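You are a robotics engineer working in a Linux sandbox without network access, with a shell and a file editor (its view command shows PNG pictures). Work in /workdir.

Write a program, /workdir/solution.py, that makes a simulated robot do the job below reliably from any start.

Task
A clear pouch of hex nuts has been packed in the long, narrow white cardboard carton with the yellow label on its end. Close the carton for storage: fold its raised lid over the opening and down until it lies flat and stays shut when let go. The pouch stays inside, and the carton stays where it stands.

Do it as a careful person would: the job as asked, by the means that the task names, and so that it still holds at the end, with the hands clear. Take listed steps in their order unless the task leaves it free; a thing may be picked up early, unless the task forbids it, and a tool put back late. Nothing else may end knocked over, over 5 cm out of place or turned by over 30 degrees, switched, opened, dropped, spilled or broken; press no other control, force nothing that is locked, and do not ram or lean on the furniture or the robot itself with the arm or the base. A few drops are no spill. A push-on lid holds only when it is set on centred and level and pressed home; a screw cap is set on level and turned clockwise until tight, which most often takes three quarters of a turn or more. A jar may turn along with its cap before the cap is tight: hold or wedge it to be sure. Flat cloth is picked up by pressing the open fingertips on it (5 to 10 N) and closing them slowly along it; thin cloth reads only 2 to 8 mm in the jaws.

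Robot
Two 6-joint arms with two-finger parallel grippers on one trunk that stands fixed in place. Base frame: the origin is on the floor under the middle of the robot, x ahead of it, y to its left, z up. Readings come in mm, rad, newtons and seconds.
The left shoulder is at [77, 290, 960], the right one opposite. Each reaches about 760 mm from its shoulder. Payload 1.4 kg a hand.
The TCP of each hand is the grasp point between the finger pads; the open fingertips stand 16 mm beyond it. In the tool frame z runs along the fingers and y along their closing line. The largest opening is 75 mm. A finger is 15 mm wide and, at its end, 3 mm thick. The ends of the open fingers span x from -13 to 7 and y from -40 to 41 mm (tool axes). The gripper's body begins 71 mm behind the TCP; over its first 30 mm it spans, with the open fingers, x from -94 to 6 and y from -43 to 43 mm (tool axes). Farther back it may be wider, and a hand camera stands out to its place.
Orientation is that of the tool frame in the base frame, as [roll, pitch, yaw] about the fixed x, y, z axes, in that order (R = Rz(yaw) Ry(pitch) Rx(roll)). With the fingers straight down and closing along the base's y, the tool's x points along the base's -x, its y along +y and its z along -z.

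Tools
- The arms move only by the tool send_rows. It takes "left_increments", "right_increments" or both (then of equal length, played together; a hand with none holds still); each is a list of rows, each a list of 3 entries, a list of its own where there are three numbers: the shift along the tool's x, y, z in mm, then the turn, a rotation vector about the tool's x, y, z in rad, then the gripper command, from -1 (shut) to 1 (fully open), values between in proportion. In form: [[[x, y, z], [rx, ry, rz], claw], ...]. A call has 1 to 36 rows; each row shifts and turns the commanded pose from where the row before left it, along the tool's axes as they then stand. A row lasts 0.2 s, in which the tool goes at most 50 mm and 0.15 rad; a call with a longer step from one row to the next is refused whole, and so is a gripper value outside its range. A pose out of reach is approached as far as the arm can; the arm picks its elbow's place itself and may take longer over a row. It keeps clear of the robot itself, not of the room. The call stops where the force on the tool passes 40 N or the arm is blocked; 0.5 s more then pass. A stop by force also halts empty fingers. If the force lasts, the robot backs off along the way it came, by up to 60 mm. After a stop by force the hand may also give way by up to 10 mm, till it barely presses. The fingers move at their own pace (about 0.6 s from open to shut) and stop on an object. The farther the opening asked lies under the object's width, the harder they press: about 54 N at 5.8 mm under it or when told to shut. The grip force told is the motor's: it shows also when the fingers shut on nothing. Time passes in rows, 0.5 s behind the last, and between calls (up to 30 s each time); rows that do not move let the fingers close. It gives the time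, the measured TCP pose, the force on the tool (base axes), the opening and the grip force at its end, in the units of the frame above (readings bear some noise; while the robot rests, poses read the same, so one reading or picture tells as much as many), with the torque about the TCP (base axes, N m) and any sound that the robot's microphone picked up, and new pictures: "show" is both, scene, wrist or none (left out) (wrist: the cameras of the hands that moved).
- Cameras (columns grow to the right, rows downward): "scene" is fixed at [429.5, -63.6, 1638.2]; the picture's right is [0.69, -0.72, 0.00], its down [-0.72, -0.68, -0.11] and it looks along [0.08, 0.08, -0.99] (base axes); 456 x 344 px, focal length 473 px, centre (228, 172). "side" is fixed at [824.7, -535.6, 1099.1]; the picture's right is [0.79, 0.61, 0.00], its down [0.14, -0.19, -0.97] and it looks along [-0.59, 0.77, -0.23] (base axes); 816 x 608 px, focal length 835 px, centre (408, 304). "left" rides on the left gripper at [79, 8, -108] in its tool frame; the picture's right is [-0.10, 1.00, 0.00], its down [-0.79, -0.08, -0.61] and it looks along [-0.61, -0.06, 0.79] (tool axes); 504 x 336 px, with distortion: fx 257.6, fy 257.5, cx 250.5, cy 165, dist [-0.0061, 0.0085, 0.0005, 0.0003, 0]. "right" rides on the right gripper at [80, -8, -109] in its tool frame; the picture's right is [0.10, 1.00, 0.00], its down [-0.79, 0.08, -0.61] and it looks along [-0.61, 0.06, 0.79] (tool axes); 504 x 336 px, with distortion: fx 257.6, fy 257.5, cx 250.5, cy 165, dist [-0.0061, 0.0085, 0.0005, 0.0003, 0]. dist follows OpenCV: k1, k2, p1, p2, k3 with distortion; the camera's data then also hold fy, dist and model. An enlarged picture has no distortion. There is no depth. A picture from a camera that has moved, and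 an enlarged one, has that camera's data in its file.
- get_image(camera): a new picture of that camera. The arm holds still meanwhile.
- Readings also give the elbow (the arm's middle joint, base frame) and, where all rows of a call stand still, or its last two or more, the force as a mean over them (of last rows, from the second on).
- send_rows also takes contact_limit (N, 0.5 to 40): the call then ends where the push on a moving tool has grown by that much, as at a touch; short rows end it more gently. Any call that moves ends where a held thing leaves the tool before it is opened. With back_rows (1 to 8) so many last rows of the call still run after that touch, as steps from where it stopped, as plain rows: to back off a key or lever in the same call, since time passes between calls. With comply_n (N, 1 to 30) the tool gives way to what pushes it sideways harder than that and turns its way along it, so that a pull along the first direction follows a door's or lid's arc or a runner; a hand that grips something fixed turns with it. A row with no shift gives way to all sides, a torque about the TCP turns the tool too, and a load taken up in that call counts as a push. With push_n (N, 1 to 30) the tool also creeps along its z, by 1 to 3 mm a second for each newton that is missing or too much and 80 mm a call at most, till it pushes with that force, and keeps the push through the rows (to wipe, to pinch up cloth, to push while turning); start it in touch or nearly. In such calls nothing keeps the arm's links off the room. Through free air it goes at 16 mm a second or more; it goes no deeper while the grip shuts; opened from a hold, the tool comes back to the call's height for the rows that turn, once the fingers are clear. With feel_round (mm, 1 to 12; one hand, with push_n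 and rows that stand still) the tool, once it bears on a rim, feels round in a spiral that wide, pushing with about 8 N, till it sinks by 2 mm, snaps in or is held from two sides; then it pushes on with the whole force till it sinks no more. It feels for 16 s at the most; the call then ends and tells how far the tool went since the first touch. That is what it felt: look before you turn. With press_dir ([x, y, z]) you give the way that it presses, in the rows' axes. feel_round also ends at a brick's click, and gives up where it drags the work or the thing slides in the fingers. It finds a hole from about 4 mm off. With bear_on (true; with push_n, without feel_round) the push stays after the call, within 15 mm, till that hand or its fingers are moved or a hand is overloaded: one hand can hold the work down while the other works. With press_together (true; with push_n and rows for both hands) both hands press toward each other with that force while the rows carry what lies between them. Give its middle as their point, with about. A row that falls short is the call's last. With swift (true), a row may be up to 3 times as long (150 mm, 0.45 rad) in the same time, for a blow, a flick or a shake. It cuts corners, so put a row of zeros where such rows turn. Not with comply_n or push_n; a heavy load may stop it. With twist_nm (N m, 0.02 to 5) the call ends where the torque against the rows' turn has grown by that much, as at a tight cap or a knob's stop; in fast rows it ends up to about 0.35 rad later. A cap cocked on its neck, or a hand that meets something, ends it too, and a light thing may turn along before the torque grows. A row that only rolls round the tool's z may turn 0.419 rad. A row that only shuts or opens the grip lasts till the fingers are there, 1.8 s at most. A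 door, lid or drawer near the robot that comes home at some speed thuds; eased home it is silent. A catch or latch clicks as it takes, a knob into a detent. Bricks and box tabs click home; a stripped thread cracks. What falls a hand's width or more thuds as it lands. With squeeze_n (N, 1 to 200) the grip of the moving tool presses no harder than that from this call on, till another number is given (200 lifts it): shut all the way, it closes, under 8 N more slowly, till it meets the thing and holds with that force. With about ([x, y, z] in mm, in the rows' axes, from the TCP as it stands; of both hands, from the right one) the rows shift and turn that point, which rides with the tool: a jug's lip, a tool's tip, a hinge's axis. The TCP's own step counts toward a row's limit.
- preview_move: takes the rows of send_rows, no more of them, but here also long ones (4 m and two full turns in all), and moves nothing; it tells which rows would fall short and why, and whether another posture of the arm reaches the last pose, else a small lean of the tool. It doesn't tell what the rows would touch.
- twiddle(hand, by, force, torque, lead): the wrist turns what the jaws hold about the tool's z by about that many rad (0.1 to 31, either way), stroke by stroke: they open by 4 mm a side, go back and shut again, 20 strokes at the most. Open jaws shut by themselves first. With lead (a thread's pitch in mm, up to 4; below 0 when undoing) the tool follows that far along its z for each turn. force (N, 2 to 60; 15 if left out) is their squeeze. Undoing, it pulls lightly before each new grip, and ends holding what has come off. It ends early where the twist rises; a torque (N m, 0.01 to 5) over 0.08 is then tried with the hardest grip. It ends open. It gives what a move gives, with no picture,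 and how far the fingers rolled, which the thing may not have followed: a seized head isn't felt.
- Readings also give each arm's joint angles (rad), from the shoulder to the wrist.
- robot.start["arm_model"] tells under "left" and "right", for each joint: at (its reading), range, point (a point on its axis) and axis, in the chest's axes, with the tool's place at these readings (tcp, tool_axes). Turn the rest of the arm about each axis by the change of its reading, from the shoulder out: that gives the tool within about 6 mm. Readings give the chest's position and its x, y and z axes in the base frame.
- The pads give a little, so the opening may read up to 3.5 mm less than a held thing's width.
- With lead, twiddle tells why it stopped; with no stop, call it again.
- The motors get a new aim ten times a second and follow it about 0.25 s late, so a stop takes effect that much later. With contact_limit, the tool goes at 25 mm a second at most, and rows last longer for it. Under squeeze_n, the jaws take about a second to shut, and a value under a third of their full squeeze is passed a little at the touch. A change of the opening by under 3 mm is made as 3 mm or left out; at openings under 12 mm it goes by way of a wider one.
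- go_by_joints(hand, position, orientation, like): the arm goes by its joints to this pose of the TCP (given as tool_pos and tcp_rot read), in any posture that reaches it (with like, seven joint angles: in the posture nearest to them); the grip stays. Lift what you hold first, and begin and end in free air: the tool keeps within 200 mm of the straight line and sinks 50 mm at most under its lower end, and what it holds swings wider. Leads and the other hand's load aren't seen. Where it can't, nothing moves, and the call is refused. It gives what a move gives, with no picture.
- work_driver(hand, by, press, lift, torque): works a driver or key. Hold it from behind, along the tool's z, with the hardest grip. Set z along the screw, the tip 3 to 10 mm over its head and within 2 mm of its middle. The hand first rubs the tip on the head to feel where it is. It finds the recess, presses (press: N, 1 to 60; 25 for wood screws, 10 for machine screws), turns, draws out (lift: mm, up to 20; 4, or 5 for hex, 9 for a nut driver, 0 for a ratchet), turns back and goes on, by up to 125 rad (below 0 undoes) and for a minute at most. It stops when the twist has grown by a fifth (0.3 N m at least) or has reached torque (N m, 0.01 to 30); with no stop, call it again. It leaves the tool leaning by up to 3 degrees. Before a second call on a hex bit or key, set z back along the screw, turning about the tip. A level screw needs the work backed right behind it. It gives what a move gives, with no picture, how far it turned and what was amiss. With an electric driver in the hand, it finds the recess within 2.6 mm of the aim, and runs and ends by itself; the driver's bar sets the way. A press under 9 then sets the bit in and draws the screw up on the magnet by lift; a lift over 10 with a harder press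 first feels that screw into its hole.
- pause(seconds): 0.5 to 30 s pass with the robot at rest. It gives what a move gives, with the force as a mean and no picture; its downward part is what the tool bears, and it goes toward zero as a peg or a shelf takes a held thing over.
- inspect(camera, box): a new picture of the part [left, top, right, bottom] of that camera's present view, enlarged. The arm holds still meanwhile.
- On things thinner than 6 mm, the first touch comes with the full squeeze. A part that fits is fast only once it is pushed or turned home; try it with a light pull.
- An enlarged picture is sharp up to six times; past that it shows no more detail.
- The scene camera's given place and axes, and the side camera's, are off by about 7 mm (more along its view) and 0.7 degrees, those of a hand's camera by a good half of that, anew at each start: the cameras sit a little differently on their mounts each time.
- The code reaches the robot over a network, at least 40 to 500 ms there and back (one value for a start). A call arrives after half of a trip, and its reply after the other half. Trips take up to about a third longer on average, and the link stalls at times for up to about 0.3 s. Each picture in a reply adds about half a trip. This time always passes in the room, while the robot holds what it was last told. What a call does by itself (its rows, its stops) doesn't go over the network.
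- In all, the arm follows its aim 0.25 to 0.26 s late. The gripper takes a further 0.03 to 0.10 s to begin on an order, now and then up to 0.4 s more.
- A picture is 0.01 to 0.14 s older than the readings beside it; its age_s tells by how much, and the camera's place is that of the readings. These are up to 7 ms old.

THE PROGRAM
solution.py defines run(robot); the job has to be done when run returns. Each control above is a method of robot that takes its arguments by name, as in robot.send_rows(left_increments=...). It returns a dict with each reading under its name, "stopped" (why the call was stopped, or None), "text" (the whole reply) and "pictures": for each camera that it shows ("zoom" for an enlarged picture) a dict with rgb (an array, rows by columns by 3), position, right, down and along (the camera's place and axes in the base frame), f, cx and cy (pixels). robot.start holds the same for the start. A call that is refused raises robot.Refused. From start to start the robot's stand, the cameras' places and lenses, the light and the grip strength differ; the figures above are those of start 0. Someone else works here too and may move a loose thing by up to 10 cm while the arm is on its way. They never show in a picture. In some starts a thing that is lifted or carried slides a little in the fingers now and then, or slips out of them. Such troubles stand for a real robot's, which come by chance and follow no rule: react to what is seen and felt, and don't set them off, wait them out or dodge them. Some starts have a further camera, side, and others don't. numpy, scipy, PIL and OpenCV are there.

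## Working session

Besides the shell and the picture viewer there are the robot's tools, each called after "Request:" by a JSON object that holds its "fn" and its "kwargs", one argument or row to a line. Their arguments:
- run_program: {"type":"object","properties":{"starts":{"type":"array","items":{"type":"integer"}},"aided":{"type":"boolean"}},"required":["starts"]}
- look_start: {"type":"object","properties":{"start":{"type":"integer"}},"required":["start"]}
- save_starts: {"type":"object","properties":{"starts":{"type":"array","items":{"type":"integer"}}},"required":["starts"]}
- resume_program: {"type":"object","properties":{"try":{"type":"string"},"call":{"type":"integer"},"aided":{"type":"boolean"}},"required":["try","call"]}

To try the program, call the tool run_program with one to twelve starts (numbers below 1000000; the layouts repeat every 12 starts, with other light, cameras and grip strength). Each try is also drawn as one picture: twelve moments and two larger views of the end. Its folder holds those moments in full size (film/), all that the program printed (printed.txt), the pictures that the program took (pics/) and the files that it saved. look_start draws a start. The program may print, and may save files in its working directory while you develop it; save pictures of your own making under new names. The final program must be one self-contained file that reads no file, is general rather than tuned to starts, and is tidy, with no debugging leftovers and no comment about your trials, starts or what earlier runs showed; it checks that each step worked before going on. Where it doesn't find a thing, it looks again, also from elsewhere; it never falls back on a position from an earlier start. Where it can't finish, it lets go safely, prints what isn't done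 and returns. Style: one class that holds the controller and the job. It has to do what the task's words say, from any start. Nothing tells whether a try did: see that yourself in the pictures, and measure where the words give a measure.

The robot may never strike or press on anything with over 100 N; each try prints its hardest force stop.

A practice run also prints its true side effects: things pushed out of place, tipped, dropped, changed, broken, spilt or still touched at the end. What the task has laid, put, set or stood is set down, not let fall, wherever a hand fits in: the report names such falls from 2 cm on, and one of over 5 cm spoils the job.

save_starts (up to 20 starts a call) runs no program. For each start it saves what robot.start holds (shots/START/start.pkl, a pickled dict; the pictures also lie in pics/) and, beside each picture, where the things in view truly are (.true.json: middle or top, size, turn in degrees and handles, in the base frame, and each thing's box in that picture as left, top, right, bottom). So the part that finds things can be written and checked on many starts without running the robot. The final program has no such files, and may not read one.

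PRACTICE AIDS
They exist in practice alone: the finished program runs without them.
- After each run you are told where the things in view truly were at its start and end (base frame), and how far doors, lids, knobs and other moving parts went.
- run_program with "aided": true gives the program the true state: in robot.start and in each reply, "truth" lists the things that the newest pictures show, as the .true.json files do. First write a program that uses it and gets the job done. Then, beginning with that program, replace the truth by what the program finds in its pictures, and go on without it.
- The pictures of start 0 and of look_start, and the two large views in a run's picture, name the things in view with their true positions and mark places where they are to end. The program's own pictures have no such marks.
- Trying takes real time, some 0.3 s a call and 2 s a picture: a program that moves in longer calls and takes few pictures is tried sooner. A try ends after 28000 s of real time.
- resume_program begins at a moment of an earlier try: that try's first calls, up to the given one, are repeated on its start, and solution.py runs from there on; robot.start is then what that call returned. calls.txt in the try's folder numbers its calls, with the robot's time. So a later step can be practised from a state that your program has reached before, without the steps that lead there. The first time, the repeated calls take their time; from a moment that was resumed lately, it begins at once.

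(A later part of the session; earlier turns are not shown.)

Request:
{"fn": "run_program", "kwargs": {
  "starts": [5142,132,777177,108,777174,5151,5147,135,777173,777164,124,121]
}}

```text
start 5142: the program ran to its end; ended at 103 s after 45 calls; force stops 0; side effects: none; picture: runs/017_start5142/film.png
truly, at the start (base frame, mm): carton lid middle [591.0, -5.0, 844.0], turned to 110.0 degrees (shut 0.0, open 240.0); red marked die middle [491.0, -237.0, 757.0], turned -90.0 degrees; orange marked die middle [491.0, -273.0, 757.0], turned -90.0 degrees; crimp tool handle middle [539.0, -217.0, 759.0], turned to -0.0 degrees (shut 0.0, open 13.0); red jumper wire middle [531.0, -89.0, 745.0]; outer fold of the carton lid middle [589.0, 1.0, 891.0], turned to 0.7 degrees (shut -58.0, open 150.0); yellow marked die middle [490.0, -348.0, 757.0], turned -90.0 degrees; crimp tool case middle [527.0, -306.0, 755.0], turned -90.0 degrees; crimp gauge middle [566.0, -240.0, 753.0], turned -84.0 degrees; green tie wire middle [505.0, 71.0, 758.0]; gun lever middle [504.0, 123.0, 753.0], turned to -0.0 degrees (shut 0.0, open 20.0); phone carton middle [593.0, -71.0, 775.0], turned -90.0 degrees; locator die middle [482.0, -387.0, 757.0], turned -90.0 degrees; wire hook middle [529.0, 163.0, 751.0], turned -56.0 degrees; termination gun middle [522.0, 127.0, 753.0], turned -90.0 degrees; crimp tool middle [572.0, -305.0, 759.0], turned -90.0 degrees
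truly, at the end (base frame, mm): carton lid middle [591.0, -59.0, 808.0], turned to 0.1 degrees (shut 0.0, open 240.0); yellow marked die middle [490.0, -348.0, 757.0], turned -90.0 degrees; orange marked die middle [491.0, -273.0, 757.0], turned -90.0 degrees; locator die middle [482.0, -387.0, 757.0], turned -90.0 degrees; red marked die middle [491.0, -237.0, 757.0], turned -90.0 degrees; crimp tool case middle [527.0, -306.0, 755.0], turned -90.0 degrees; spare screw packet middle [517.0, -422.0, 757.0], turned -90.0 degrees; small hex key middle [493.0, -452.0, 752.0], turned -90.0 degrees; clamp screw middle [547.0, 251.0, 756.0], turned to -0.0 degrees (shut 0.0, open 360.0); crimp tool handle middle [539.0, -217.0, 759.0], turned to -0.0 degrees (shut 0.0, open 13.0); crimp ram middle [555.0, -405.0, 758.0], slid to -0.0 (shut 0.0, open 4.0); wire hook middle [529.0, 163.0, 751.0], turned -56.0 degrees; gun lever middle [504.0, 123.0, 753.0], turned to -0.0 degrees (shut 0.0, open 20.0); crimp tool middle [572.0, -305.0, 759.0], turned -90.0 degrees; crimp gauge middle [566.0, -240.0, 753.0], turned -84.0 degrees; green tie wire middle [505.0, 71.0, 758.0]
truly, parts that move: carton lid turns from 0 (shut) to 240 (open) degrees: 110 at the start, 0.1 to 110 on the way, 0.1 at the end; crimp tool handle turns from 0 (shut) to 13 (open) degrees: -0 at the start, -0 to -0 on the way, -0 at the end; outer fold of the carton lid turns from -58 (shut) to 150 (open) degrees: 0.7 at the start, -58.5 to 0.7 on the way, -58.5 at the end; gun lever turns from 0 (shut) to 20 (open) degrees: -0 at the start, -0 to -0 on the way, -0 at the end; clamp screw turns from 0 (shut) to 360 (open) degrees: -0 at the start, -0 to -0 on the way, -0 at the end; crimp ram slides from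 0 (shut) to 4 (open) mm: -0 at the start, -0 to -0 on the way, -0 at the end; gun lever turns from 0 (shut) to 20 (open) degrees: -0 at the start, -0 to -0 on the way, -0 at the end; gun lever turns from 0 (shut) to 20 (open) degrees: -0 at the start, -0 to -0 on the way, -0 at the end
The carton is shut.

start 132: the program ran to its end; ended at 106 s after 46 calls; force stops 0; side effects: none; picture: runs/017_start132/film.png
truly, at the start (base frame, mm): carton lid middle [591.0, -5.0, 844.0], turned to 110.0 degrees (shut 0.0, open 240.0); red marked die middle [491.0, -237.0, 757.0], turned -90.0 degrees; green tie wire middle [505.0, 71.0, 758.0]; gun lever middle [504.0, 123.0, 753.0], turned to -0.0 degrees (shut 0.0, open 20.0); orange marked die middle [491.0, -273.0, 757.0], turned -90.0 degrees; outer fold of the carton lid middle [589.0, 1.0, 891.0], turned to 0.7 degrees (shut -58.0, open 150.0); crimp tool handle middle [539.0, -217.0, 759.0], turned to -0.0 degrees (shut 0.0, open 13.0); wire hook middle [529.0, 163.0, 751.0], turned -56.0 degrees; red jumper wire middle [531.0, -89.0, 745.0]; termination gun middle [522.0, 127.0, 753.0], turned -90.0 degrees; yellow marked die middle [490.0, -348.0, 757.0], turned -90.0 degrees; crimp tool case middle [527.0, -306.0, 755.0], turned -90.0 degrees; crimp gauge middle [566.0, -240.0, 753.0], turned -84.0 degrees; locator die middle [482.0, -387.0, 757.0], turned -90.0 degrees; clamp screw middle [547.0, 251.0, 756.0], turned to -0.0 degrees (shut 0.0, open 360.0); phone carton middle [593.0, -71.0, 775.0], turned -90.0 degrees
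truly, at the end (base frame, mm): carton lid middle [591.0, -59.0, 808.0], turned to 0.1 degrees (shut 0.0, open 240.0); yellow marked die middle [490.0, -348.0, 757.0], turned -90.0 degrees; orange marked die middle [491.0, -273.0, 757.0], turned -90.0 degrees; locator die middle [482.0, -387.0, 757.0], turned -90.0 degrees; red marked die middle [491.0, -237.0, 757.0], turned -90.0 degrees; crimp tool case middle [527.0, -306.0, 755.0], turned -90.0 degrees; spare screw packet middle [517.0, -422.0, 757.0], turned -90.0 degrees; clamp screw middle [547.0, 251.0, 756.0], turned to -0.0 degrees (shut 0.0, open 360.0); small hex key middle [493.0, -452.0, 752.0], turned -90.0 degrees; crimp tool handle middle [539.0, -217.0, 759.0], turned to -0.0 degrees (shut 0.0, open 13.0); wire hook middle [529.0, 163.0, 751.0], turned -56.0 degrees; gun lever middle [504.0, 123.0, 753.0], turned to -0.0 degrees (shut 0.0, open 20.0); crimp ram middle [555.0, -405.0, 758.0], slid to -0.0 (shut 0.0, open 4.0); crimp tool middle [572.0, -305.0, 759.0], turned -90.0 degrees; crimp gauge middle [566.0, -240.0, 753.0], turned -84.0 degrees; green tie wire middle [505.0, 71.0, 758.0]
truly, parts that move: carton lid turns from 0 (shut) to 240 (open) degrees: 110 at the start, 0.1 to 110 on the way, 0.1 at the end; gun lever turns from 0 (shut) to 20 (open) degrees: -0 at the start, -0 to -0 on the way, -0 at the end; outer fold of the carton lid turns from -58 (shut) to 150 (open) degrees: 0.7 at the start, -58.5 to 0.7 on the way, -58.5 at the end; crimp tool handle turns from 0 (shut) to 13 (open) degrees: -0 at the start, -0 to -0 on the way, -0 at the end; clamp screw turns from 0 (shut) to 360 (open) degrees: -0 at the start, -0 to -0 on the way, -0 at the end; crimp ram slides from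 0 (shut) to 4 (open) mm: -0 at the start, -0 to -0 on the way, -0 at the end; gun lever turns from 0 (shut) to 20 (open) degrees: -0 at the start, -0 to -0 on the way, -0 at the end; gun lever turns from 0 (shut) to 20 (open) degrees: -0 at the start, -0 to -0 on the way, -0 at the end
The carton is shut.

start 777177: the program ran to its end; ended at 117 s after 44 calls; force stops 0; side effects: none; picture: runs/017_start777177/film.png
truly, at the start (base frame, mm): carton lid middle [591.0, -5.0, 844.0], turned to 110.0 degrees (shut 0.0, open 240.0); gun lever middle [504.0, 123.0, 753.0], turned to -0.0 degrees (shut 0.0, open 20.0); green tie wire middle [505.0, 71.0, 758.0]; red marked die middle [491.0, -237.0, 757.0], turned -90.0 degrees; orange marked die middle [491.0, -273.0, 757.0], turned -90.0 degrees; wire hook middle [529.0, 163.0, 751.0], turned -56.0 degrees; outer fold of the carton lid middle [589.0, 1.0, 891.0], turned to 0.7 degrees (shut -58.0, open 150.0); termination gun middle [522.0, 127.0, 753.0], turned -90.0 degrees; crimp tool handle middle [539.0, -217.0, 759.0], turned to -0.0 degrees (shut 0.0, open 13.0); red jumper wire middle [531.0, -89.0, 745.0]; clamp screw middle [547.0, 251.0, 756.0], turned to -0.0 degrees (shut 0.0, open 360.0); yellow marked die middle [490.0, -348.0, 757.0], turned -90.0 degrees; crimp tool case middle [527.0, -306.0, 755.0], turned -90.0 degrees; crimp gauge middle [566.0, -240.0, 753.0], turned -84.0 degrees; locator die middle [482.0, -387.0, 757.0], turned -90.0 degrees; phone carton middle [593.0, -71.0, 775.0], turned -90.0 degrees
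truly, at the end (base frame, mm): carton lid middle [591.0, -60.0, 808.0], turned to 0.1 degrees (shut 0.0, open 240.0); orange marked die middle [491.0, -273.0, 757.0], turned -90.0 degrees; yellow marked die middle [490.0, -348.0, 757.0], turned -90.0 degrees; locator die middle [482.0, -387.0, 757.0], turned -90.0 degrees; red marked die middle [491.0, -237.0, 757.0], turned -90.0 degrees; crimp tool case middle [527.0, -306.0, 755.0], turned -90.0 degrees; spare screw packet middle [517.0, -422.0, 757.0], turned -90.0 degrees; small hex key middle [493.0, -452.0, 752.0], turned -90.0 degrees; crimp tool handle middle [539.0, -217.0, 759.0], turned to -0.0 degrees (shut 0.0, open 13.0); clamp screw middle [547.0, 251.0, 756.0], turned to -0.0 degrees (shut 0.0, open 360.0); crimp ram middle [555.0, -405.0, 758.0], slid to -0.0 (shut 0.0, open 4.0); wire hook middle [529.0, 163.0, 751.0], turned -56.0 degrees; crimp tool middle [572.0, -305.0, 759.0], turned -90.0 degrees; crimp gauge middle [566.0, -240.0, 753.0], turned -84.0 degrees; gun lever middle [504.0, 123.0, 753.0], turned to -0.0 degrees (shut 0.0, open 20.0); green tie wire middle [505.0, 71.0, 758.0]
truly, parts that move: carton lid turns from 0 (shut) to 240 (open) degrees: 110 at the start, 0.1 to 110 on the way, 0.1 at the end; gun lever turns from 0 (shut) to 20 (open) degrees: -0 at the start, -0 to -0 on the way, -0 at the end; outer fold of the carton lid turns from -58 (shut) to 150 (open) degrees: 0.7 at the start, -58.5 to 0.7 on the way, -58.5 at the end; crimp tool handle turns from 0 (shut) to 13 (open) degrees: -0 at the start, -0 to -0 on the way, -0 at the end; clamp screw turns from 0 (shut) to 360 (open) degrees: -0 at the start, -0 to -0 on the way, -0 at the end; crimp ram slides from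 0 (shut) to 4 (open) mm: -0 at the start, -0 to -0 on the way, -0 at the end; gun lever turns from 0 (shut) to 20 (open) degrees: -0 at the start, -0 to -0 on the way, -0 at the end; gun lever turns from 0 (shut) to 20 (open) degrees: -0 at the start, -0 to -0 on the way, -0 at the end
The carton is shut.

start 108: the program ran to its end; ended at 113 s after 48 calls; force stops 0; side effects: none; picture: runs/017_start108/film.png
truly, at the start (base frame, mm): carton lid middle [591.0, -5.0, 844.0], turned to 110.0 degrees (shut 0.0, open 240.0); red marked die middle [491.0, -237.0, 757.0], turned -90.0 degrees; orange marked die middle [491.0, -273.0, 757.0], turned -90.0 degrees; green tie wire middle [505.0, 71.0, 758.0]; gun lever middle [504.0, 123.0, 753.0], turned to -0.0 degrees (shut 0.0, open 20.0); crimp tool handle middle [539.0, -217.0, 759.0], turned to -0.0 degrees (shut 0.0, open 13.0); outer fold of the carton lid middle [589.0, 1.0, 891.0], turned to 0.7 degrees (shut -58.0, open 150.0); red jumper wire middle [531.0, -89.0, 745.0]; wire hook middle [529.0, 163.0, 751.0], turned -56.0 degrees; yellow marked die middle [490.0, -348.0, 757.0], turned -90.0 degrees; termination gun middle [522.0, 127.0, 753.0], turned -90.0 degrees; crimp tool case middle [527.0, -306.0, 755.0], turned -90.0 degrees; crimp gauge middle [566.0, -240.0, 753.0], turned -84.0 degrees; locator die middle [482.0, -387.0, 757.0], turned -90.0 degrees; phone carton middle [593.0, -71.0, 775.0], turned -90.0 degrees; clamp screw middle [547.0, 251.0, 756.0], turned to -0.0 degrees (shut 0.0, open 360.0)
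truly, at the end (base frame, mm): carton lid middle [592.0, -58.0, 808.0], turned to 0.1 degrees (shut 0.0, open 240.0); yellow marked die middle [490.0, -348.0, 757.0], turned -90.0 degrees; orange marked die middle [491.0, -273.0, 757.0], turned -90.0 degrees; locator die middle [482.0, -387.0, 757.0], turned -90.0 degrees; red marked die middle [491.0, -237.0, 757.0], turned -90.0 degrees; crimp tool case middle [527.0, -306.0, 755.0], turned -90.0 degrees; spare screw packet middle [517.0, -422.0, 757.0], turned -90.0 degrees; clamp screw middle [547.0, 251.0, 756.0], turned to -0.0 degrees (shut 0.0, open 360.0); small hex key middle [493.0, -452.0, 752.0], turned -90.0 degrees; crimp tool handle middle [539.0, -217.0, 759.0], turned to -0.0 degrees (shut 0.0, open 13.0); wire hook middle [529.0, 163.0, 751.0], turned -56.0 degrees; gun lever middle [504.0, 123.0, 753.0], turned to -0.0 degrees (shut 0.0, open 20.0); crimp ram middle [555.0, -405.0, 758.0], slid to -0.0 (shut 0.0, open 4.0); crimp tool middle [572.0, -305.0, 759.0], turned -90.0 degrees; crimp gauge middle [566.0, -240.0, 753.0], turned -84.0 degrees; green tie wire middle [505.0, 71.0, 758.0]
truly, parts that move: carton lid turns from 0 (shut) to 240 (open) degrees: 110 at the start, 0.1 to 110 on the way, 0.1 at the end; gun lever turns from 0 (shut) to 20 (open) degrees: -0 at the start, -0 to -0 on the way, -0 at the end; crimp tool handle turns from 0 (shut) to 13 (open) degrees: -0 at the start, -0 to -0 on the way, -0 at the end; outer fold of the carton lid turns from -58 (shut) to 150 (open) degrees: 0.7 at the start, -58.5 to 0.7 on the way, -58.5 at the end; clamp screw turns from 0 (shut) to 360 (open) degrees: -0 at the start, -0 to -0 on the way, -0 at the end; crimp ram slides from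 0 (shut) to 4 (open) mm: -0 at the start, -0 to -0 on the way, -0 at the end; gun lever turns from 0 (shut) to 20 (open) degrees: -0 at the start, -0 to -0 on the way, -0 at the end; gun lever turns from 0 (shut) to 20 (open) degrees: -0 at the start, -0 to -0 on the way, -0 at the end
The carton is shut.

start 777174: the program ran to its end; ended at 127 s after 52 calls; force stops 0; side effects: none; picture: runs/017_start777174/film.png
truly, at the start (base frame, mm): carton lid middle [591.0, -5.0, 844.0], turned to 110.0 degrees (shut 0.0, open 240.0); gun lever middle [504.0, 123.0, 753.0], turned to -0.0 degrees (shut 0.0, open 20.0); green tie wire middle [505.0, 71.0, 758.0]; outer fold of the carton lid middle [589.0, 1.0, 891.0], turned to 0.7 degrees (shut -58.0, open 150.0); wire hook middle [529.0, 163.0, 751.0], turned -56.0 degrees; termination gun middle [522.0, 127.0, 753.0], turned -90.0 degrees; red marked die middle [491.0, -237.0, 757.0], turned -90.0 degrees; orange marked die middle [491.0, -273.0, 757.0], turned -90.0 degrees; clamp screw middle [547.0, 251.0, 756.0], turned to -0.0 degrees (shut 0.0, open 360.0); crimp tool handle middle [539.0, -217.0, 759.0], turned to -0.0 degrees (shut 0.0, open 13.0); yellow marked die middle [490.0, -348.0, 757.0], turned -90.0 degrees; red jumper wire middle [531.0, -89.0, 745.0]; crimp tool case middle [527.0, -306.0, 755.0], turned -90.0 degrees; crimp gauge middle [566.0, -240.0, 753.0], turned -84.0 degrees; locator die middle [482.0, -387.0, 757.0], turned -90.0 degrees; gun lever middle [643.0, 134.0, 753.0], turned to -0.0 degrees (shut 0.0, open 20.0)
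truly, at the end (base frame, mm): carton lid middle [592.0, -60.0, 808.0], turned to 0.1 degrees (shut 0.0, open 240.0); yellow marked die middle [490.0, -348.0, 757.0], turned -90.0 degrees; orange marked die middle [491.0, -273.0, 757.0], turned -90.0 degrees; locator die middle [482.0, -387.0, 757.0], turned -90.0 degrees; red marked die middle [491.0, -237.0, 757.0], turned -90.0 degrees; crimp tool case middle [527.0, -306.0, 755.0], turned -90.0 degrees; spare screw packet middle [517.0, -422.0, 757.0], turned -90.0 degrees; small hex key middle [493.0, -452.0, 752.0], turned -90.0 degrees; clamp screw middle [547.0, 251.0, 756.0], turned to -0.0 degrees (shut 0.0, open 360.0); crimp tool handle middle [539.0, -218.0, 759.0], turned to -0.0 degrees (shut 0.0, open 13.0); crimp ram middle [555.0, -405.0, 758.0], slid to -0.0 (shut 0.0, open 4.0); wire hook middle [529.0, 163.0, 751.0], turned -56.0 degrees; crimp tool middle [572.0, -305.0, 759.0], turned -90.0 degrees; gun lever middle [504.0, 123.0, 753.0], turned to -0.0 degrees (shut 0.0, open 20.0); crimp gauge middle [566.0, -240.0, 753.0], turned -84.0 degrees; green tie wire middle [505.0, 71.0, 758.0]
truly, parts that move: carton lid turns from 0 (shut) to 240 (open) degrees: 110 at the start, 0.1 to 110 on the way, 0.1 at the end; gun lever turns from 0 (shut) to 20 (open) degrees: -0 at the start, -0 to -0 on the way, -0 at the end; outer fold of the carton lid turns from -58 (shut) to 150 (open) degrees: 0.7 at the start, -58.5 to 0.7 on the way, -58.5 at the end; clamp screw turns from 0 (shut) to 360 (open) degrees: -0 at the start, -0 to -0 on the way, -0 at the end; crimp tool handle turns from 0 (shut) to 13 (open) degrees: -0 at the start, -0 to -0 on the way, -0 at the end; gun lever turns from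 0 (shut) to 20 (open) degrees: -0 at the start, -0 to -0 on the way, -0 at the end; gun lever turns from 0 (shut) to 20 (open) degrees: -0 at the start, -0 to -0 on the way, -0 at the end; crimp ram slides from 0 (shut) to 4 (open) mm: -0 at the start, -0 to -0 on the way, -0 at the end
The carton is shut.

start 5151: the program ran to its end; ended at 102 s after 44 calls; force stops 0; side effects: none; picture: runs/017_start5151/film.png
truly, at the start (base frame, mm): carton lid middle [591.0, -5.0, 844.0], turned to 110.0 degrees (shut 0.0, open 240.0); red marked die middle [491.0, -237.0, 757.0], turned -90.0 degrees; orange marked die middle [491.0, -273.0, 757.0], turned -90.0 degrees; yellow marked die middle [490.0, -348.0, 757.0], turned -90.0 degrees; crimp tool handle middle [539.0, -217.0, 759.0], turned to -0.0 degrees (shut 0.0, open 13.0); gun lever middle [504.0, 123.0, 753.0], turned to -0.0 degrees (shut 0.0, open 20.0); green tie wire middle [505.0, 71.0, 758.0]; crimp tool case middle [527.0, -306.0, 755.0], turned -90.0 degrees; locator die middle [482.0, -387.0, 757.0], turned -90.0 degrees; wire hook middle [529.0, 163.0, 751.0], turned -56.0 degrees; outer fold of the carton lid middle [589.0, 1.0, 891.0], turned to 0.7 degrees (shut -58.0, open 150.0); crimp gauge middle [566.0, -240.0, 753.0], turned -84.0 degrees; termination gun middle [522.0, 127.0, 753.0], turned -90.0 degrees; red jumper wire middle [531.0, -89.0, 745.0]; crimp tool middle [572.0, -305.0, 759.0], turned -90.0 degrees; spare screw packet middle [517.0, -422.0, 757.0], turned -90.0 degrees
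truly, at the end (base frame, mm): carton lid middle [591.0, -58.0, 808.0], turned to 0.1 degrees (shut 0.0, open 240.0); yellow marked die middle [490.0, -348.0, 757.0], turned -90.0 degrees; orange marked die middle [491.0, -273.0, 757.0], turned -90.0 degrees; locator die middle [482.0, -387.0, 757.0], turned -90.0 degrees; red marked die middle [491.0, -237.0, 757.0], turned -90.0 degrees; crimp tool case middle [527.0, -306.0, 755.0], turned -90.0 degrees; spare screw packet middle [517.0, -422.0, 757.0], turned -90.0 degrees; clamp screw middle [547.0, 251.0, 756.0], turned to -0.0 degrees (shut 0.0, open 360.0); small hex key middle [493.0, -452.0, 752.0], turned -90.0 degrees; crimp tool handle middle [539.0, -217.0, 759.0], turned to -0.0 degrees (shut 0.0, open 13.0); wire hook middle [529.0, 163.0, 751.0], turned -56.0 degrees; crimp ram middle [555.0, -405.0, 758.0], slid to -0.0 (shut 0.0, open 4.0); gun lever middle [504.0, 123.0, 753.0], turned to -0.0 degrees (shut 0.0, open 20.0); crimp tool middle [572.0, -305.0, 759.0], turned -90.0 degrees; crimp gauge middle [566.0, -240.0, 753.0], turned -84.0 degrees; green tie wire middle [505.0, 71.0, 758.0]
truly, parts that move: carton lid turns from 0 (shut) to 240 (open) degrees: 110 at the start, 0.1 to 110 on the way, 0.1 at the end; crimp tool handle turns from 0 (shut) to 13 (open) degrees: -0 at the start, -0 to -0 on the way, -0 at the end; gun lever turns from 0 (shut) to 20 (open) degrees: -0 at the start, -0 to -0 on the way, -0 at the end; outer fold of the carton lid turns from -58 (shut) to 150 (open) degrees: 0.7 at the start, -58.5 to 0.7 on the way, -58.5 at the end; crimp ram slides from 0 (shut) to 4 (open) mm: -0 at the start, -0 to -0 on the way, -0 at the end; clamp screw turns from 0 (shut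) to 360 (open) degrees: -0 at the start, -0 to -0 on the way, -0 at the end; gun lever turns from 0 (shut) to 20 (open) degrees: -0 at the start, -0 to -0 on the way, -0 at the end; gun lever turns from 0 (shut) to 20 (open) degrees: -0 at the start, -0 to -0 on the way, -0 at the end
The carton is shut.

start 5147: the program ran to its end; ended at 125 s after 55 calls; force stops 0; side effects: none; picture: runs/017_start5147/film.png
truly, at the start (base frame, mm): carton lid middle [591.0, 45.0, 844.0], turned to 110.0 degrees (shut 0.0, open 240.0); green tie wire middle [505.0, 121.0, 758.0]; gun lever middle [504.0, 173.0, 753.0], turned to -0.0 degrees (shut 0.0, open 20.0); outer fold of the carton lid middle [589.0, 51.0, 891.0], turned to 0.7 degrees (shut -58.0, open 150.0); wire hook middle [529.0, 213.0, 751.0], turned -56.0 degrees; termination gun middle [522.0, 177.0, 753.0], turned -90.0 degrees; red marked die middle [491.0, -187.0, 757.0], turned -90.0 degrees; clamp screw middle [547.0, 301.0, 756.0], turned to -0.0 degrees (shut 0.0, open 360.0); red jumper wire middle [531.0, -39.0, 745.0]; orange marked die middle [491.0, -223.0, 757.0], turned -90.0 degrees; crimp tool handle middle [539.0, -167.0, 759.0], turned to -0.0 degrees (shut 0.0, open 13.0); phone carton middle [593.0, -21.0, 775.0], turned -90.0 degrees; yellow marked die middle [490.0, -298.0, 757.0], turned -90.0 degrees; gun lever middle [643.0, 184.0, 753.0], turned to -0.0 degrees (shut 0.0, open 20.0); crimp tool case middle [527.0, -256.0, 755.0], turned -90.0 degrees; bench clamp middle [619.0, 297.0, 757.0], turned -90.0 degrees
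truly, at the end (base frame, mm): carton lid middle [591.0, -9.0, 808.0], turned to 0.1 degrees (shut 0.0, open 240.0); locator die middle [482.0, -337.0, 757.0], turned -90.0 degrees; yellow marked die middle [490.0, -298.0, 757.0], turned -90.0 degrees; orange marked die middle [491.0, -223.0, 757.0], turned -90.0 degrees; small hex key middle [493.0, -402.0, 752.0], turned -90.0 degrees; spare screw packet middle [517.0, -372.0, 757.0], turned -90.0 degrees; red marked die middle [491.0, -187.0, 757.0], turned -90.0 degrees; crimp tool case middle [527.0, -256.0, 755.0], turned -90.0 degrees; clamp screw middle [547.0, 301.0, 756.0], turned to -0.0 degrees (shut 0.0, open 360.0); gun lever middle [504.0, 173.0, 753.0], turned to -0.0 degrees (shut 0.0, open 20.0); wire hook middle [529.0, 213.0, 751.0], turned -56.0 degrees; crimp ram middle [555.0, -355.0, 758.0], slid to -0.0 (shut 0.0, open 4.0); green tie wire middle [505.0, 121.0, 758.0]; crimp tool handle middle [539.0, -167.0, 759.0], turned to -0.0 degrees (shut 0.0, open 13.0); crimp tool middle [572.0, -255.0, 759.0], turned -90.0 degrees; termination gun middle [522.0, 177.0, 753.0], turned -90.0 degrees
truly, parts that move: carton lid turns from 0 (shut) to 240 (open) degrees: 110 at the start, 0.1 to 110 on the way, 0.1 at the end; gun lever turns from 0 (shut) to 20 (open) degrees: -0 at the start, -0 to -0 on the way, -0 at the end; outer fold of the carton lid turns from -58 (shut) to 150 (open) degrees: 0.7 at the start, -58.5 to 0.7 on the way, -58.5 at the end; clamp screw turns from 0 (shut) to 360 (open) degrees: -0 at the start, -0 to -0 on the way, -0 at the end; crimp tool handle turns from 0 (shut) to 13 (open) degrees: -0 at the start, -0 to -0 on the way, -0 at the end; gun lever turns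 from 0 (shut) to 20 (open) degrees: -0 at the start, -0 to -0 on the way, -0 at the end; gun lever turns from 0 (shut) to 20 (open) degrees: -0 at the start, -0 to -0 on the way, -0 at the end; clamp pad slides from 12 (shut) to -36 (open) mm: -0 at the start, -0 to -0 on the way, -0 at the end
The carton is shut.

start 135: the program ran to its end; ended at 324 s after 152 calls; force stops 0; side effects: none; picture: runs/017_start135/film.png
truly, at the start (base frame, mm): carton lid middle [591.0, -5.0, 844.0], turned to 110.0 degrees (shut 0.0, open 240.0); gun lever middle [504.0, 123.0, 753.0], turned to -0.0 degrees (shut 0.0, open 20.0); green tie wire middle [505.0, 71.0, 758.0]; wire hook middle [529.0, 163.0, 751.0], turned -56.0 degrees; outer fold of the carton lid middle [589.0, 1.0, 891.0], turned to 0.7 degrees (shut -58.0, open 150.0); termination gun middle [522.0, 127.0, 753.0], turned -90.0 degrees; clamp screw middle [547.0, 251.0, 756.0], turned to -0.0 degrees (shut 0.0, open 360.0); red marked die middle [491.0, -237.0, 757.0], turned -90.0 degrees; red jumper wire middle [531.0, -89.0, 745.0]; bench clamp middle [619.0, 247.0, 757.0], turned -90.0 degrees; gun lever middle [643.0, 134.0, 753.0], turned to -0.0 degrees (shut 0.0, open 20.0); clamp pad middle [621.0, 262.0, 756.0], slid to -0.0 (shut 12.0, open -36.0); orange marked die middle [491.0, -273.0, 757.0], turned -90.0 degrees; phone carton middle [593.0, -71.0, 775.0], turned -90.0 degrees; crimp tool handle middle [539.0, -217.0, 759.0], turned to -0.0 degrees (shut 0.0, open 13.0); termination gun middle [662.0, 138.0, 753.0], turned -90.0 degrees
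truly, at the end (base frame, mm): carton lid middle [591.0, -10.0, 845.0], turned to 105.7 degrees (shut 0.0, open 240.0); yellow marked die middle [490.0, -348.0, 757.0], turned -90.0 degrees; orange marked die middle [491.0, -273.0, 757.0], turned -90.0 degrees; locator die middle [482.0, -387.0, 757.0], turned -90.0 degrees; red marked die middle [491.0, -237.0, 757.0], turned -90.0 degrees; crimp tool case middle [527.0, -306.0, 755.0], turned -90.0 degrees; spare screw packet middle [517.0, -422.0, 757.0], turned -90.0 degrees; small hex key middle [493.0, -452.0, 752.0], turned -90.0 degrees; crimp tool handle middle [539.0, -218.0, 759.0], turned to -0.0 degrees (shut 0.0, open 13.0); clamp screw middle [547.0, 251.0, 756.0], turned to -0.0 degrees (shut 0.0, open 360.0); crimp ram middle [555.0, -405.0, 758.0], slid to -0.0 (shut 0.0, open 4.0); crimp tool middle [572.0, -305.0, 759.0], turned -90.0 degrees; wire hook middle [529.0, 163.0, 751.0], turned -56.0 degrees; crimp gauge middle [566.0, -240.0, 753.0], turned -84.0 degrees; gun lever middle [504.0, 123.0, 753.0], turned to -0.0 degrees (shut 0.0, open 20.0); green tie wire middle [505.0, 71.0, 758.0]
truly, parts that move: carton lid turns from 0 (shut) to 240 (open) degrees: 110 at the start, 105.7 to 110 on the way, 105.7 at the end; gun lever turns from 0 (shut) to 20 (open) degrees: -0 at the start, -0 to -0 on the way, -0 at the end; outer fold of the carton lid turns from -58 (shut) to 150 (open) degrees: 0.7 at the start, -57.1 to 0.7 on the way, -57.1 at the end; clamp screw turns from 0 (shut) to 360 (open) degrees: -0 at the start, -0 to -0 on the way, -0 at the end; gun lever turns from 0 (shut) to 20 (open) degrees: -0 at the start, -0 to -0 on the way, -0 at the end; clamp pad slides from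 12 (shut) to -36 (open) mm: -0 at the start, -0 to -0 on the way, -0 at the end; crimp tool handle turns from 0 (shut) to 13 (open) degrees: -0 at the start, -0 to -0 on the way, -0 at the end; gun lever turns from 0 (shut) to 20 (open) degrees: -0 at the start, -0 to -0 on the way, -0 at the end
Setback: the jaws did not close flat on the lid
Setback: the fingers did not meet the lid
Setback: the fingers did not meet the lid
Setback: the fingers did not meet the lid
Setback: the fingers did not meet the lid
Not done: the carton could not be closed.

start 777173: the program ran to its end; ended at 136 s after 49 calls; force stops 0; side effects: none; picture: runs/017_start777173/film.png
truly, at the start (base frame, mm): carton lid middle [591.0, 45.0, 844.0], turned to 110.0 degrees (shut 0.0, open 240.0); green tie wire middle [505.0, 121.0, 758.0]; outer fold of the carton lid middle [589.0, 51.0, 891.0], turned to 0.7 degrees (shut -58.0, open 150.0); gun lever middle [504.0, 173.0, 753.0], turned to -0.0 degrees (shut 0.0, open 20.0); termination gun middle [522.0, 177.0, 753.0], turned -90.0 degrees; wire hook middle [529.0, 213.0, 751.0], turned -56.0 degrees; red marked die middle [491.0, -187.0, 757.0], turned -90.0 degrees; orange marked die middle [491.0, -223.0, 757.0], turned -90.0 degrees; red jumper wire middle [531.0, -39.0, 745.0]; crimp tool handle middle [539.0, -167.0, 759.0], turned to -0.0 degrees (shut 0.0, open 13.0); clamp screw middle [547.0, 301.0, 756.0], turned to -0.0 degrees (shut 0.0, open 360.0); phone carton middle [593.0, -21.0, 775.0], turned -90.0 degrees; yellow marked die middle [490.0, -298.0, 757.0], turned -90.0 degrees; crimp tool case middle [527.0, -255.0, 755.0], turned -90.0 degrees; crimp gauge middle [566.0, -190.0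, 753.0], turned -84.0 degrees; gun lever middle [643.0, 184.0, 753.0], turned to -0.0 degrees (shut 0.0, open 20.0)
truly, at the end (base frame, mm): carton lid middle [593.0, -8.0, 808.0], turned to 0.1 degrees (shut 0.0, open 240.0); locator die middle [482.0, -337.0, 757.0], turned -90.0 degrees; yellow marked die middle [490.0, -298.0, 757.0], turned -90.0 degrees; orange marked die middle [491.0, -223.0, 757.0], turned -90.0 degrees; small hex key middle [493.0, -402.0, 752.0], turned -90.0 degrees; spare screw packet middle [517.0, -372.0, 757.0], turned -90.0 degrees; red marked die middle [491.0, -187.0, 757.0], turned -90.0 degrees; crimp tool case middle [527.0, -256.0, 755.0], turned -90.0 degrees; gun lever middle [504.0, 173.0, 753.0], turned to -0.0 degrees (shut 0.0, open 20.0); clamp screw middle [547.0, 301.0, 756.0], turned to -0.0 degrees (shut 0.0, open 360.0); wire hook middle [529.0, 213.0, 751.0], turned -56.0 degrees; crimp ram middle [555.0, -354.0, 758.0], slid to -0.0 (shut 0.0, open 4.0); green tie wire middle [505.0, 121.0, 758.0]; crimp tool handle middle [539.0, -167.0, 759.0], turned to -0.0 degrees (shut 0.0, open 13.0); crimp tool middle [572.0, -255.0, 759.0], turned -90.0 degrees; termination gun middle [522.0, 177.0, 753.0], turned -90.0 degrees
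truly, parts that move: carton lid turns from 0 (shut) to 240 (open) degrees: 110 at the start, 0.1 to 110 on the way, 0.1 at the end; outer fold of the carton lid turns from -58 (shut) to 150 (open) degrees: 0.7 at the start, -58.5 to 0.7 on the way, -58.5 at the end; gun lever turns from 0 (shut) to 20 (open) degrees: -0 at the start, -0 to -0 on the way, -0 at the end; crimp tool handle turns from 0 (shut) to 13 (open) degrees: -0 at the start, -0 to -0 on the way, -0 at the end; clamp screw turns from 0 (shut) to 360 (open) degrees: -0 at the start, -0 to -0 on the way, -0 at the end; gun lever turns from 0 (shut) to 20 (open) degrees: -0 at the start, -0 to -0 on the way, -0 at the end; gun lever turns from 0 (shut) to 20 (open) degrees: -0 at the start, -0 to -0 on the way, -0 at the end; clamp pad slides from 12 (shut) to -36 (open) mm: -0 at the start, -0 to -0 on the way, -0 at the end
Setback: the hand camera does not show the carton where it was expected
The carton is shut.

start 777164: the program ran to its end; ended at 107 s after 42 calls; force stops 0; side effects: none; picture: runs/017_start777164/film.png
truly, at the start (base frame, mm): carton lid middle [591.0, 45.0, 844.0], turned to 110.0 degrees (shut 0.0, open 240.0); outer fold of the carton lid middle [589.0, 51.0, 891.0], turned to 0.7 degrees (shut -58.0, open 150.0); green tie wire middle [505.0, 121.0, 758.0]; red marked die middle [491.0, -187.0, 757.0], turned -90.0 degrees; orange marked die middle [491.0, -223.0, 757.0], turned -90.0 degrees; gun lever middle [504.0, 173.0, 753.0], turned to -0.0 degrees (shut 0.0, open 20.0); crimp tool handle middle [539.0, -167.0, 759.0], turned to -0.0 degrees (shut 0.0, open 13.0); termination gun middle [522.0, 177.0, 753.0], turned -90.0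 degrees; wire hook middle [529.0, 213.0, 751.0], turned -56.0 degrees; yellow marked die middle [490.0, -298.0, 757.0], turned -90.0 degrees; red jumper wire middle [531.0, -39.0, 745.0]; crimp tool case middle [527.0, -256.0, 755.0], turned -90.0 degrees; crimp gauge middle [566.0, -190.0, 753.0], turned -84.0 degrees; locator die middle [482.0, -337.0, 757.0], turned -90.0 degrees; phone carton middle [593.0, -21.0, 775.0], turned -90.0 degrees; clamp screw middle [547.0, 301.0, 756.0], turned to -0.0 degrees (shut 0.0, open 360.0)
truly, at the end (base frame, mm): carton lid middle [592.0, -9.0, 808.0], turned to 0.1 degrees (shut 0.0, open 240.0); locator die middle [482.0, -337.0, 757.0], turned -90.0 degrees; yellow marked die middle [490.0, -298.0, 757.0], turned -90.0 degrees; orange marked die middle [491.0, -223.0, 757.0], turned -90.0 degrees; small hex key middle [493.0, -402.0, 752.0], turned -90.0 degrees; spare screw packet middle [517.0, -372.0, 757.0], turned -90.0 degrees; red marked die middle [491.0, -187.0, 757.0], turned -90.0 degrees; crimp tool case middle [527.0, -256.0, 755.0], turned -90.0 degrees; clamp screw middle [547.0, 301.0, 756.0], turned to -0.0 degrees (shut 0.0, open 360.0); gun lever middle [504.0, 173.0, 753.0], turned to -0.0 degrees (shut 0.0, open 20.0); wire hook middle [529.0, 213.0, 751.0], turned -56.0 degrees; crimp ram middle [555.0, -355.0, 758.0], slid to -0.0 (shut 0.0, open 4.0); green tie wire middle [505.0, 121.0, 758.0]; crimp tool middle [572.0, -255.0, 759.0], turned -90.0 degrees; crimp tool handle middle [539.0, -167.0, 759.0], turned to -0.0 degrees (shut 0.0, open 13.0); termination gun middle [522.0, 177.0, 753.0], turned -90.0 degrees
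truly, parts that move: carton lid turns from 0 (shut) to 240 (open) degrees: 110 at the start, 0.1 to 110 on the way, 0.1 at the end; outer fold of the carton lid turns from -58 (shut) to 150 (open) degrees: 0.7 at the start, -58.5 to 0.7 on the way, -58.5 at the end; gun lever turns from 0 (shut) to 20 (open) degrees: -0 at the start, -0 to -0 on the way, -0 at the end; crimp tool handle turns from 0 (shut) to 13 (open) degrees: -0 at the start, -0 to -0 on the way, -0 at the end; clamp screw turns from 0 (shut) to 360 (open) degrees: -0 at the start, -0 to -0 on the way, -0 at the end; crimp ram slides from 0 (shut) to 4 (open) mm: -0 at the start, -0 to -0 on the way, -0 at the end; gun lever turns from 0 (shut) to 20 (open) degrees: -0 at the start, -0 to -0 on the way, -0 at the end; gun lever turns from 0 (shut) to 20 (open) degrees: -0 at the start, -0 to -0 on the way, -0 at the end
The carton is shut.

start 124: the program ran to its end; ended at 100 s after 42 calls; force stops 0; side effects: none; picture: runs/017_start124/film.png
truly, at the start (base frame, mm): carton lid middle [641.0, 95.0, 844.0], turned to 110.0 degrees (shut 0.0, open 240.0); green tie wire middle [555.0, 171.0, 758.0]; gun lever middle [554.0, 223.0, 753.0], turned to -0.0 degrees (shut 0.0, open 20.0); outer fold of the carton lid middle [639.0, 101.0, 891.0], turned to 0.7 degrees (shut -58.0, open 150.0); termination gun middle [572.0, 227.0, 753.0], turned -90.0 degrees; wire hook middle [579.0, 263.0, 751.0], turned -56.0 degrees; red marked die middle [541.0, -137.0, 757.0], turned -90.0 degrees; red jumper wire middle [581.0, 11.0, 745.0]; orange marked die middle [541.0, -173.0, 757.0], turned -90.0 degrees; yellow marked die middle [540.0, -248.0, 757.0], turned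 -90.0 degrees; crimp tool handle middle [589.0, -117.0, 759.0], turned to -0.0 degrees (shut 0.0, open 13.0); phone carton middle [643.0, 29.0, 775.0], turned -90.0 degrees; clamp screw middle [597.0, 351.0, 756.0], turned to -0.0 degrees (shut 0.0, open 360.0); crimp tool case middle [577.0, -205.0, 755.0], turned -90.0 degrees; locator die middle [532.0, -287.0, 757.0], turned -90.0 degrees; crimp gauge middle [616.0, -140.0, 753.0], turned -84.0 degrees
truly, at the end (base frame, mm): carton lid middle [641.0, 41.0, 808.0], turned to 0.1 degrees (shut 0.0, open 240.0); locator die middle [532.0, -287.0, 757.0], turned -90.0 degrees; yellow marked die middle [540.0, -248.0, 757.0], turned -90.0 degrees; small hex key middle [543.0, -352.0, 752.0], turned -90.0 degrees; spare screw packet middle [567.0, -322.0, 757.0], turned -90.0 degrees; gun lever middle [554.0, 223.0, 753.0], turned to -0.0 degrees (shut 0.0, open 20.0); orange marked die middle [541.0, -173.0, 757.0], turned -90.0 degrees; wire hook middle [579.0, 263.0, 751.0], turned -56.0 degrees; green tie wire middle [555.0, 171.0, 758.0]; clamp screw middle [597.0, 351.0, 756.0], turned to -0.0 degrees (shut 0.0, open 360.0); red marked die middle [541.0, -137.0, 757.0], turned -90.0 degrees; crimp tool case middle [577.0, -206.0, 755.0], turned -90.0 degrees; crimp ram middle [605.0, -304.0, 758.0], slid to -0.0 (shut 0.0, open 4.0); termination gun middle [572.0, 227.0, 753.0], turned -90.0 degrees; crimp tool middle [622.0, -205.0, 759.0], turned -90.0 degrees; crimp tool handle middle [589.0, -117.0, 759.0], turned to -0.0 degrees (shut 0.0, open 13.0)
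truly, parts that move: carton lid turns from 0 (shut) to 240 (open) degrees: 110 at the start, 0.1 to 110 on the way, 0.1 at the end; gun lever turns from 0 (shut) to 20 (open) degrees: -0 at the start, -0 to -0 on the way, -0 at the end; outer fold of the carton lid turns from -58 (shut) to 150 (open) degrees: 0.7 at the start, -58.5 to 0.7 on the way, -58.5 at the end; crimp tool handle turns from 0 (shut) to 13 (open) degrees: -0 at the start, -0 to -0 on the way, -0 at the end; clamp screw turns from 0 (shut) to 360 (open) degrees: -0 at the start, -0 to -0 on the way, -0 at the end; crimp ram slides from 0 (shut) to 4 (open) mm: -0 at the start, -0 to -0 on the way, -0 at the end; gun lever turns from 0 (shut) to 20 (open) degrees: -0 at the start, -0 to -0 on the way, -0 at the end; gun lever turns from 0 (shut) to 20 (open) degrees: -0 at the start, -0 to -0 on the way, -0 at the end
The carton is shut.

start 121: the program ran to its end; ended at 301 s after 125 calls; force stops 0; side effects: none; picture: runs/017_start121/film.png
truly, at the start (base frame, mm): carton lid middle [641.0, 95.0, 844.0], turned to 110.0 degrees (shut 0.0, open 240.0); gun lever middle [554.0, 223.0, 753.0], turned to -0.0 degrees (shut 0.0, open 20.0); green tie wire middle [555.0, 171.0, 758.0]; red marked die middle [541.0, -137.0, 757.0], turned -90.0 degrees; orange marked die middle [541.0, -173.0, 757.0], turned -90.0 degrees; wire hook middle [579.0, 263.0, 751.0], turned -56.0 degrees; outer fold of the carton lid middle [639.0, 101.0, 891.0], turned to 0.7 degrees (shut -58.0, open 150.0); yellow marked die middle [540.0, -248.0, 757.0], turned -90.0 degrees; termination gun middle [572.0, 227.0, 753.0], turned -90.0 degrees; locator die middle [532.0, -287.0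, 757.0], turned -90.0 degrees; crimp tool handle middle [589.0, -118.0, 759.0], turned to -0.0 degrees (shut 0.0, open 13.0); crimp tool case middle [577.0, -206.0, 755.0], turned -90.0 degrees; clamp screw middle [597.0, 351.0, 756.0], turned to -0.0 degrees (shut 0.0, open 360.0); crimp gauge middle [616.0, -140.0, 753.0], turned -84.0 degrees; red jumper wire middle [581.0, 11.0, 745.0]; spare screw packet middle [567.0, -322.0, 757.0], turned -90.0 degrees
truly, at the end (base frame, mm): carton lid middle [641.0, 84.0, 846.0], turned to 95.3 degrees (shut 0.0, open 240.0); locator die middle [532.0, -287.0, 757.0], turned -90.0 degrees; yellow marked die middle [540.0, -248.0, 757.0], turned -90.0 degrees; small hex key middle [543.0, -352.0, 752.0], turned -90.0 degrees; gun lever middle [554.0, 223.0, 753.0], turned to -0.0 degrees (shut 0.0, open 20.0); spare screw packet middle [567.0, -322.0, 757.0], turned -90.0 degrees; orange marked die middle [541.0, -173.0, 757.0], turned -90.0 degrees; wire hook middle [579.0, 263.0, 751.0], turned -56.0 degrees; green tie wire middle [555.0, 171.0, 758.0]; clamp screw middle [597.0, 351.0, 756.0], turned to -0.0 degrees (shut 0.0, open 360.0); red marked die middle [541.0, -137.0, 757.0], turned -90.0 degrees; crimp tool case middle [577.0, -206.0, 755.0], turned -90.0 degrees; termination gun middle [572.0, 227.0, 753.0], turned -90.0 degrees; crimp ram middle [605.0, -305.0, 758.0], slid to -0.0 (shut 0.0, open 4.0); crimp tool middle [622.0, -205.0, 759.0], turned -90.0 degrees; outer fold of the carton lid middle [640.0, 89.0, 897.0], turned to -56.3 degrees (shut -58.0, open 150.0)
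truly, parts that move: carton lid turns from 0 (shut) to 240 (open) degrees: 110 at the start, 95.3 to 110 on the way, 95.3 at the end; gun lever turns from 0 (shut) to 20 (open) degrees: -0 at the start, -0 to -0 on the way, -0 at the end; outer fold of the carton lid turns from -58 (shut) to 150 (open) degrees: 0.7 at the start, -56.7 to 0.7 on the way, -56.3 at the end; crimp tool handle turns from 0 (shut) to 13 (open) degrees: -0 at the start, -0 to -0 on the way, -0 at the end; clamp screw turns from 0 (shut) to 360 (open) degrees: -0 at the start, -0 to -0 on the way, -0 at the end; crimp ram slides from 0 (shut) to 4 (open) mm: -0 at the start, -0 to -0 on the way, -0 at the end; gun lever turns from 0 (shut) to 20 (open) degrees: -0 at the start, -0 to -0 on the way, -0 at the end; gun lever turns from 0 (shut) to 20 (open) degrees: -0 at the start, -0 to -0 on the way, -0 at the end
Setback: the jaws did not close flat on the lid
Setback: the fingers did not meet the lid
Setback: the jaws did not close flat on the lid
Setback: the fingers did not meet the lid
Setback: the jaws did not close flat on the lid
Not done: the carton could not be closed.
```

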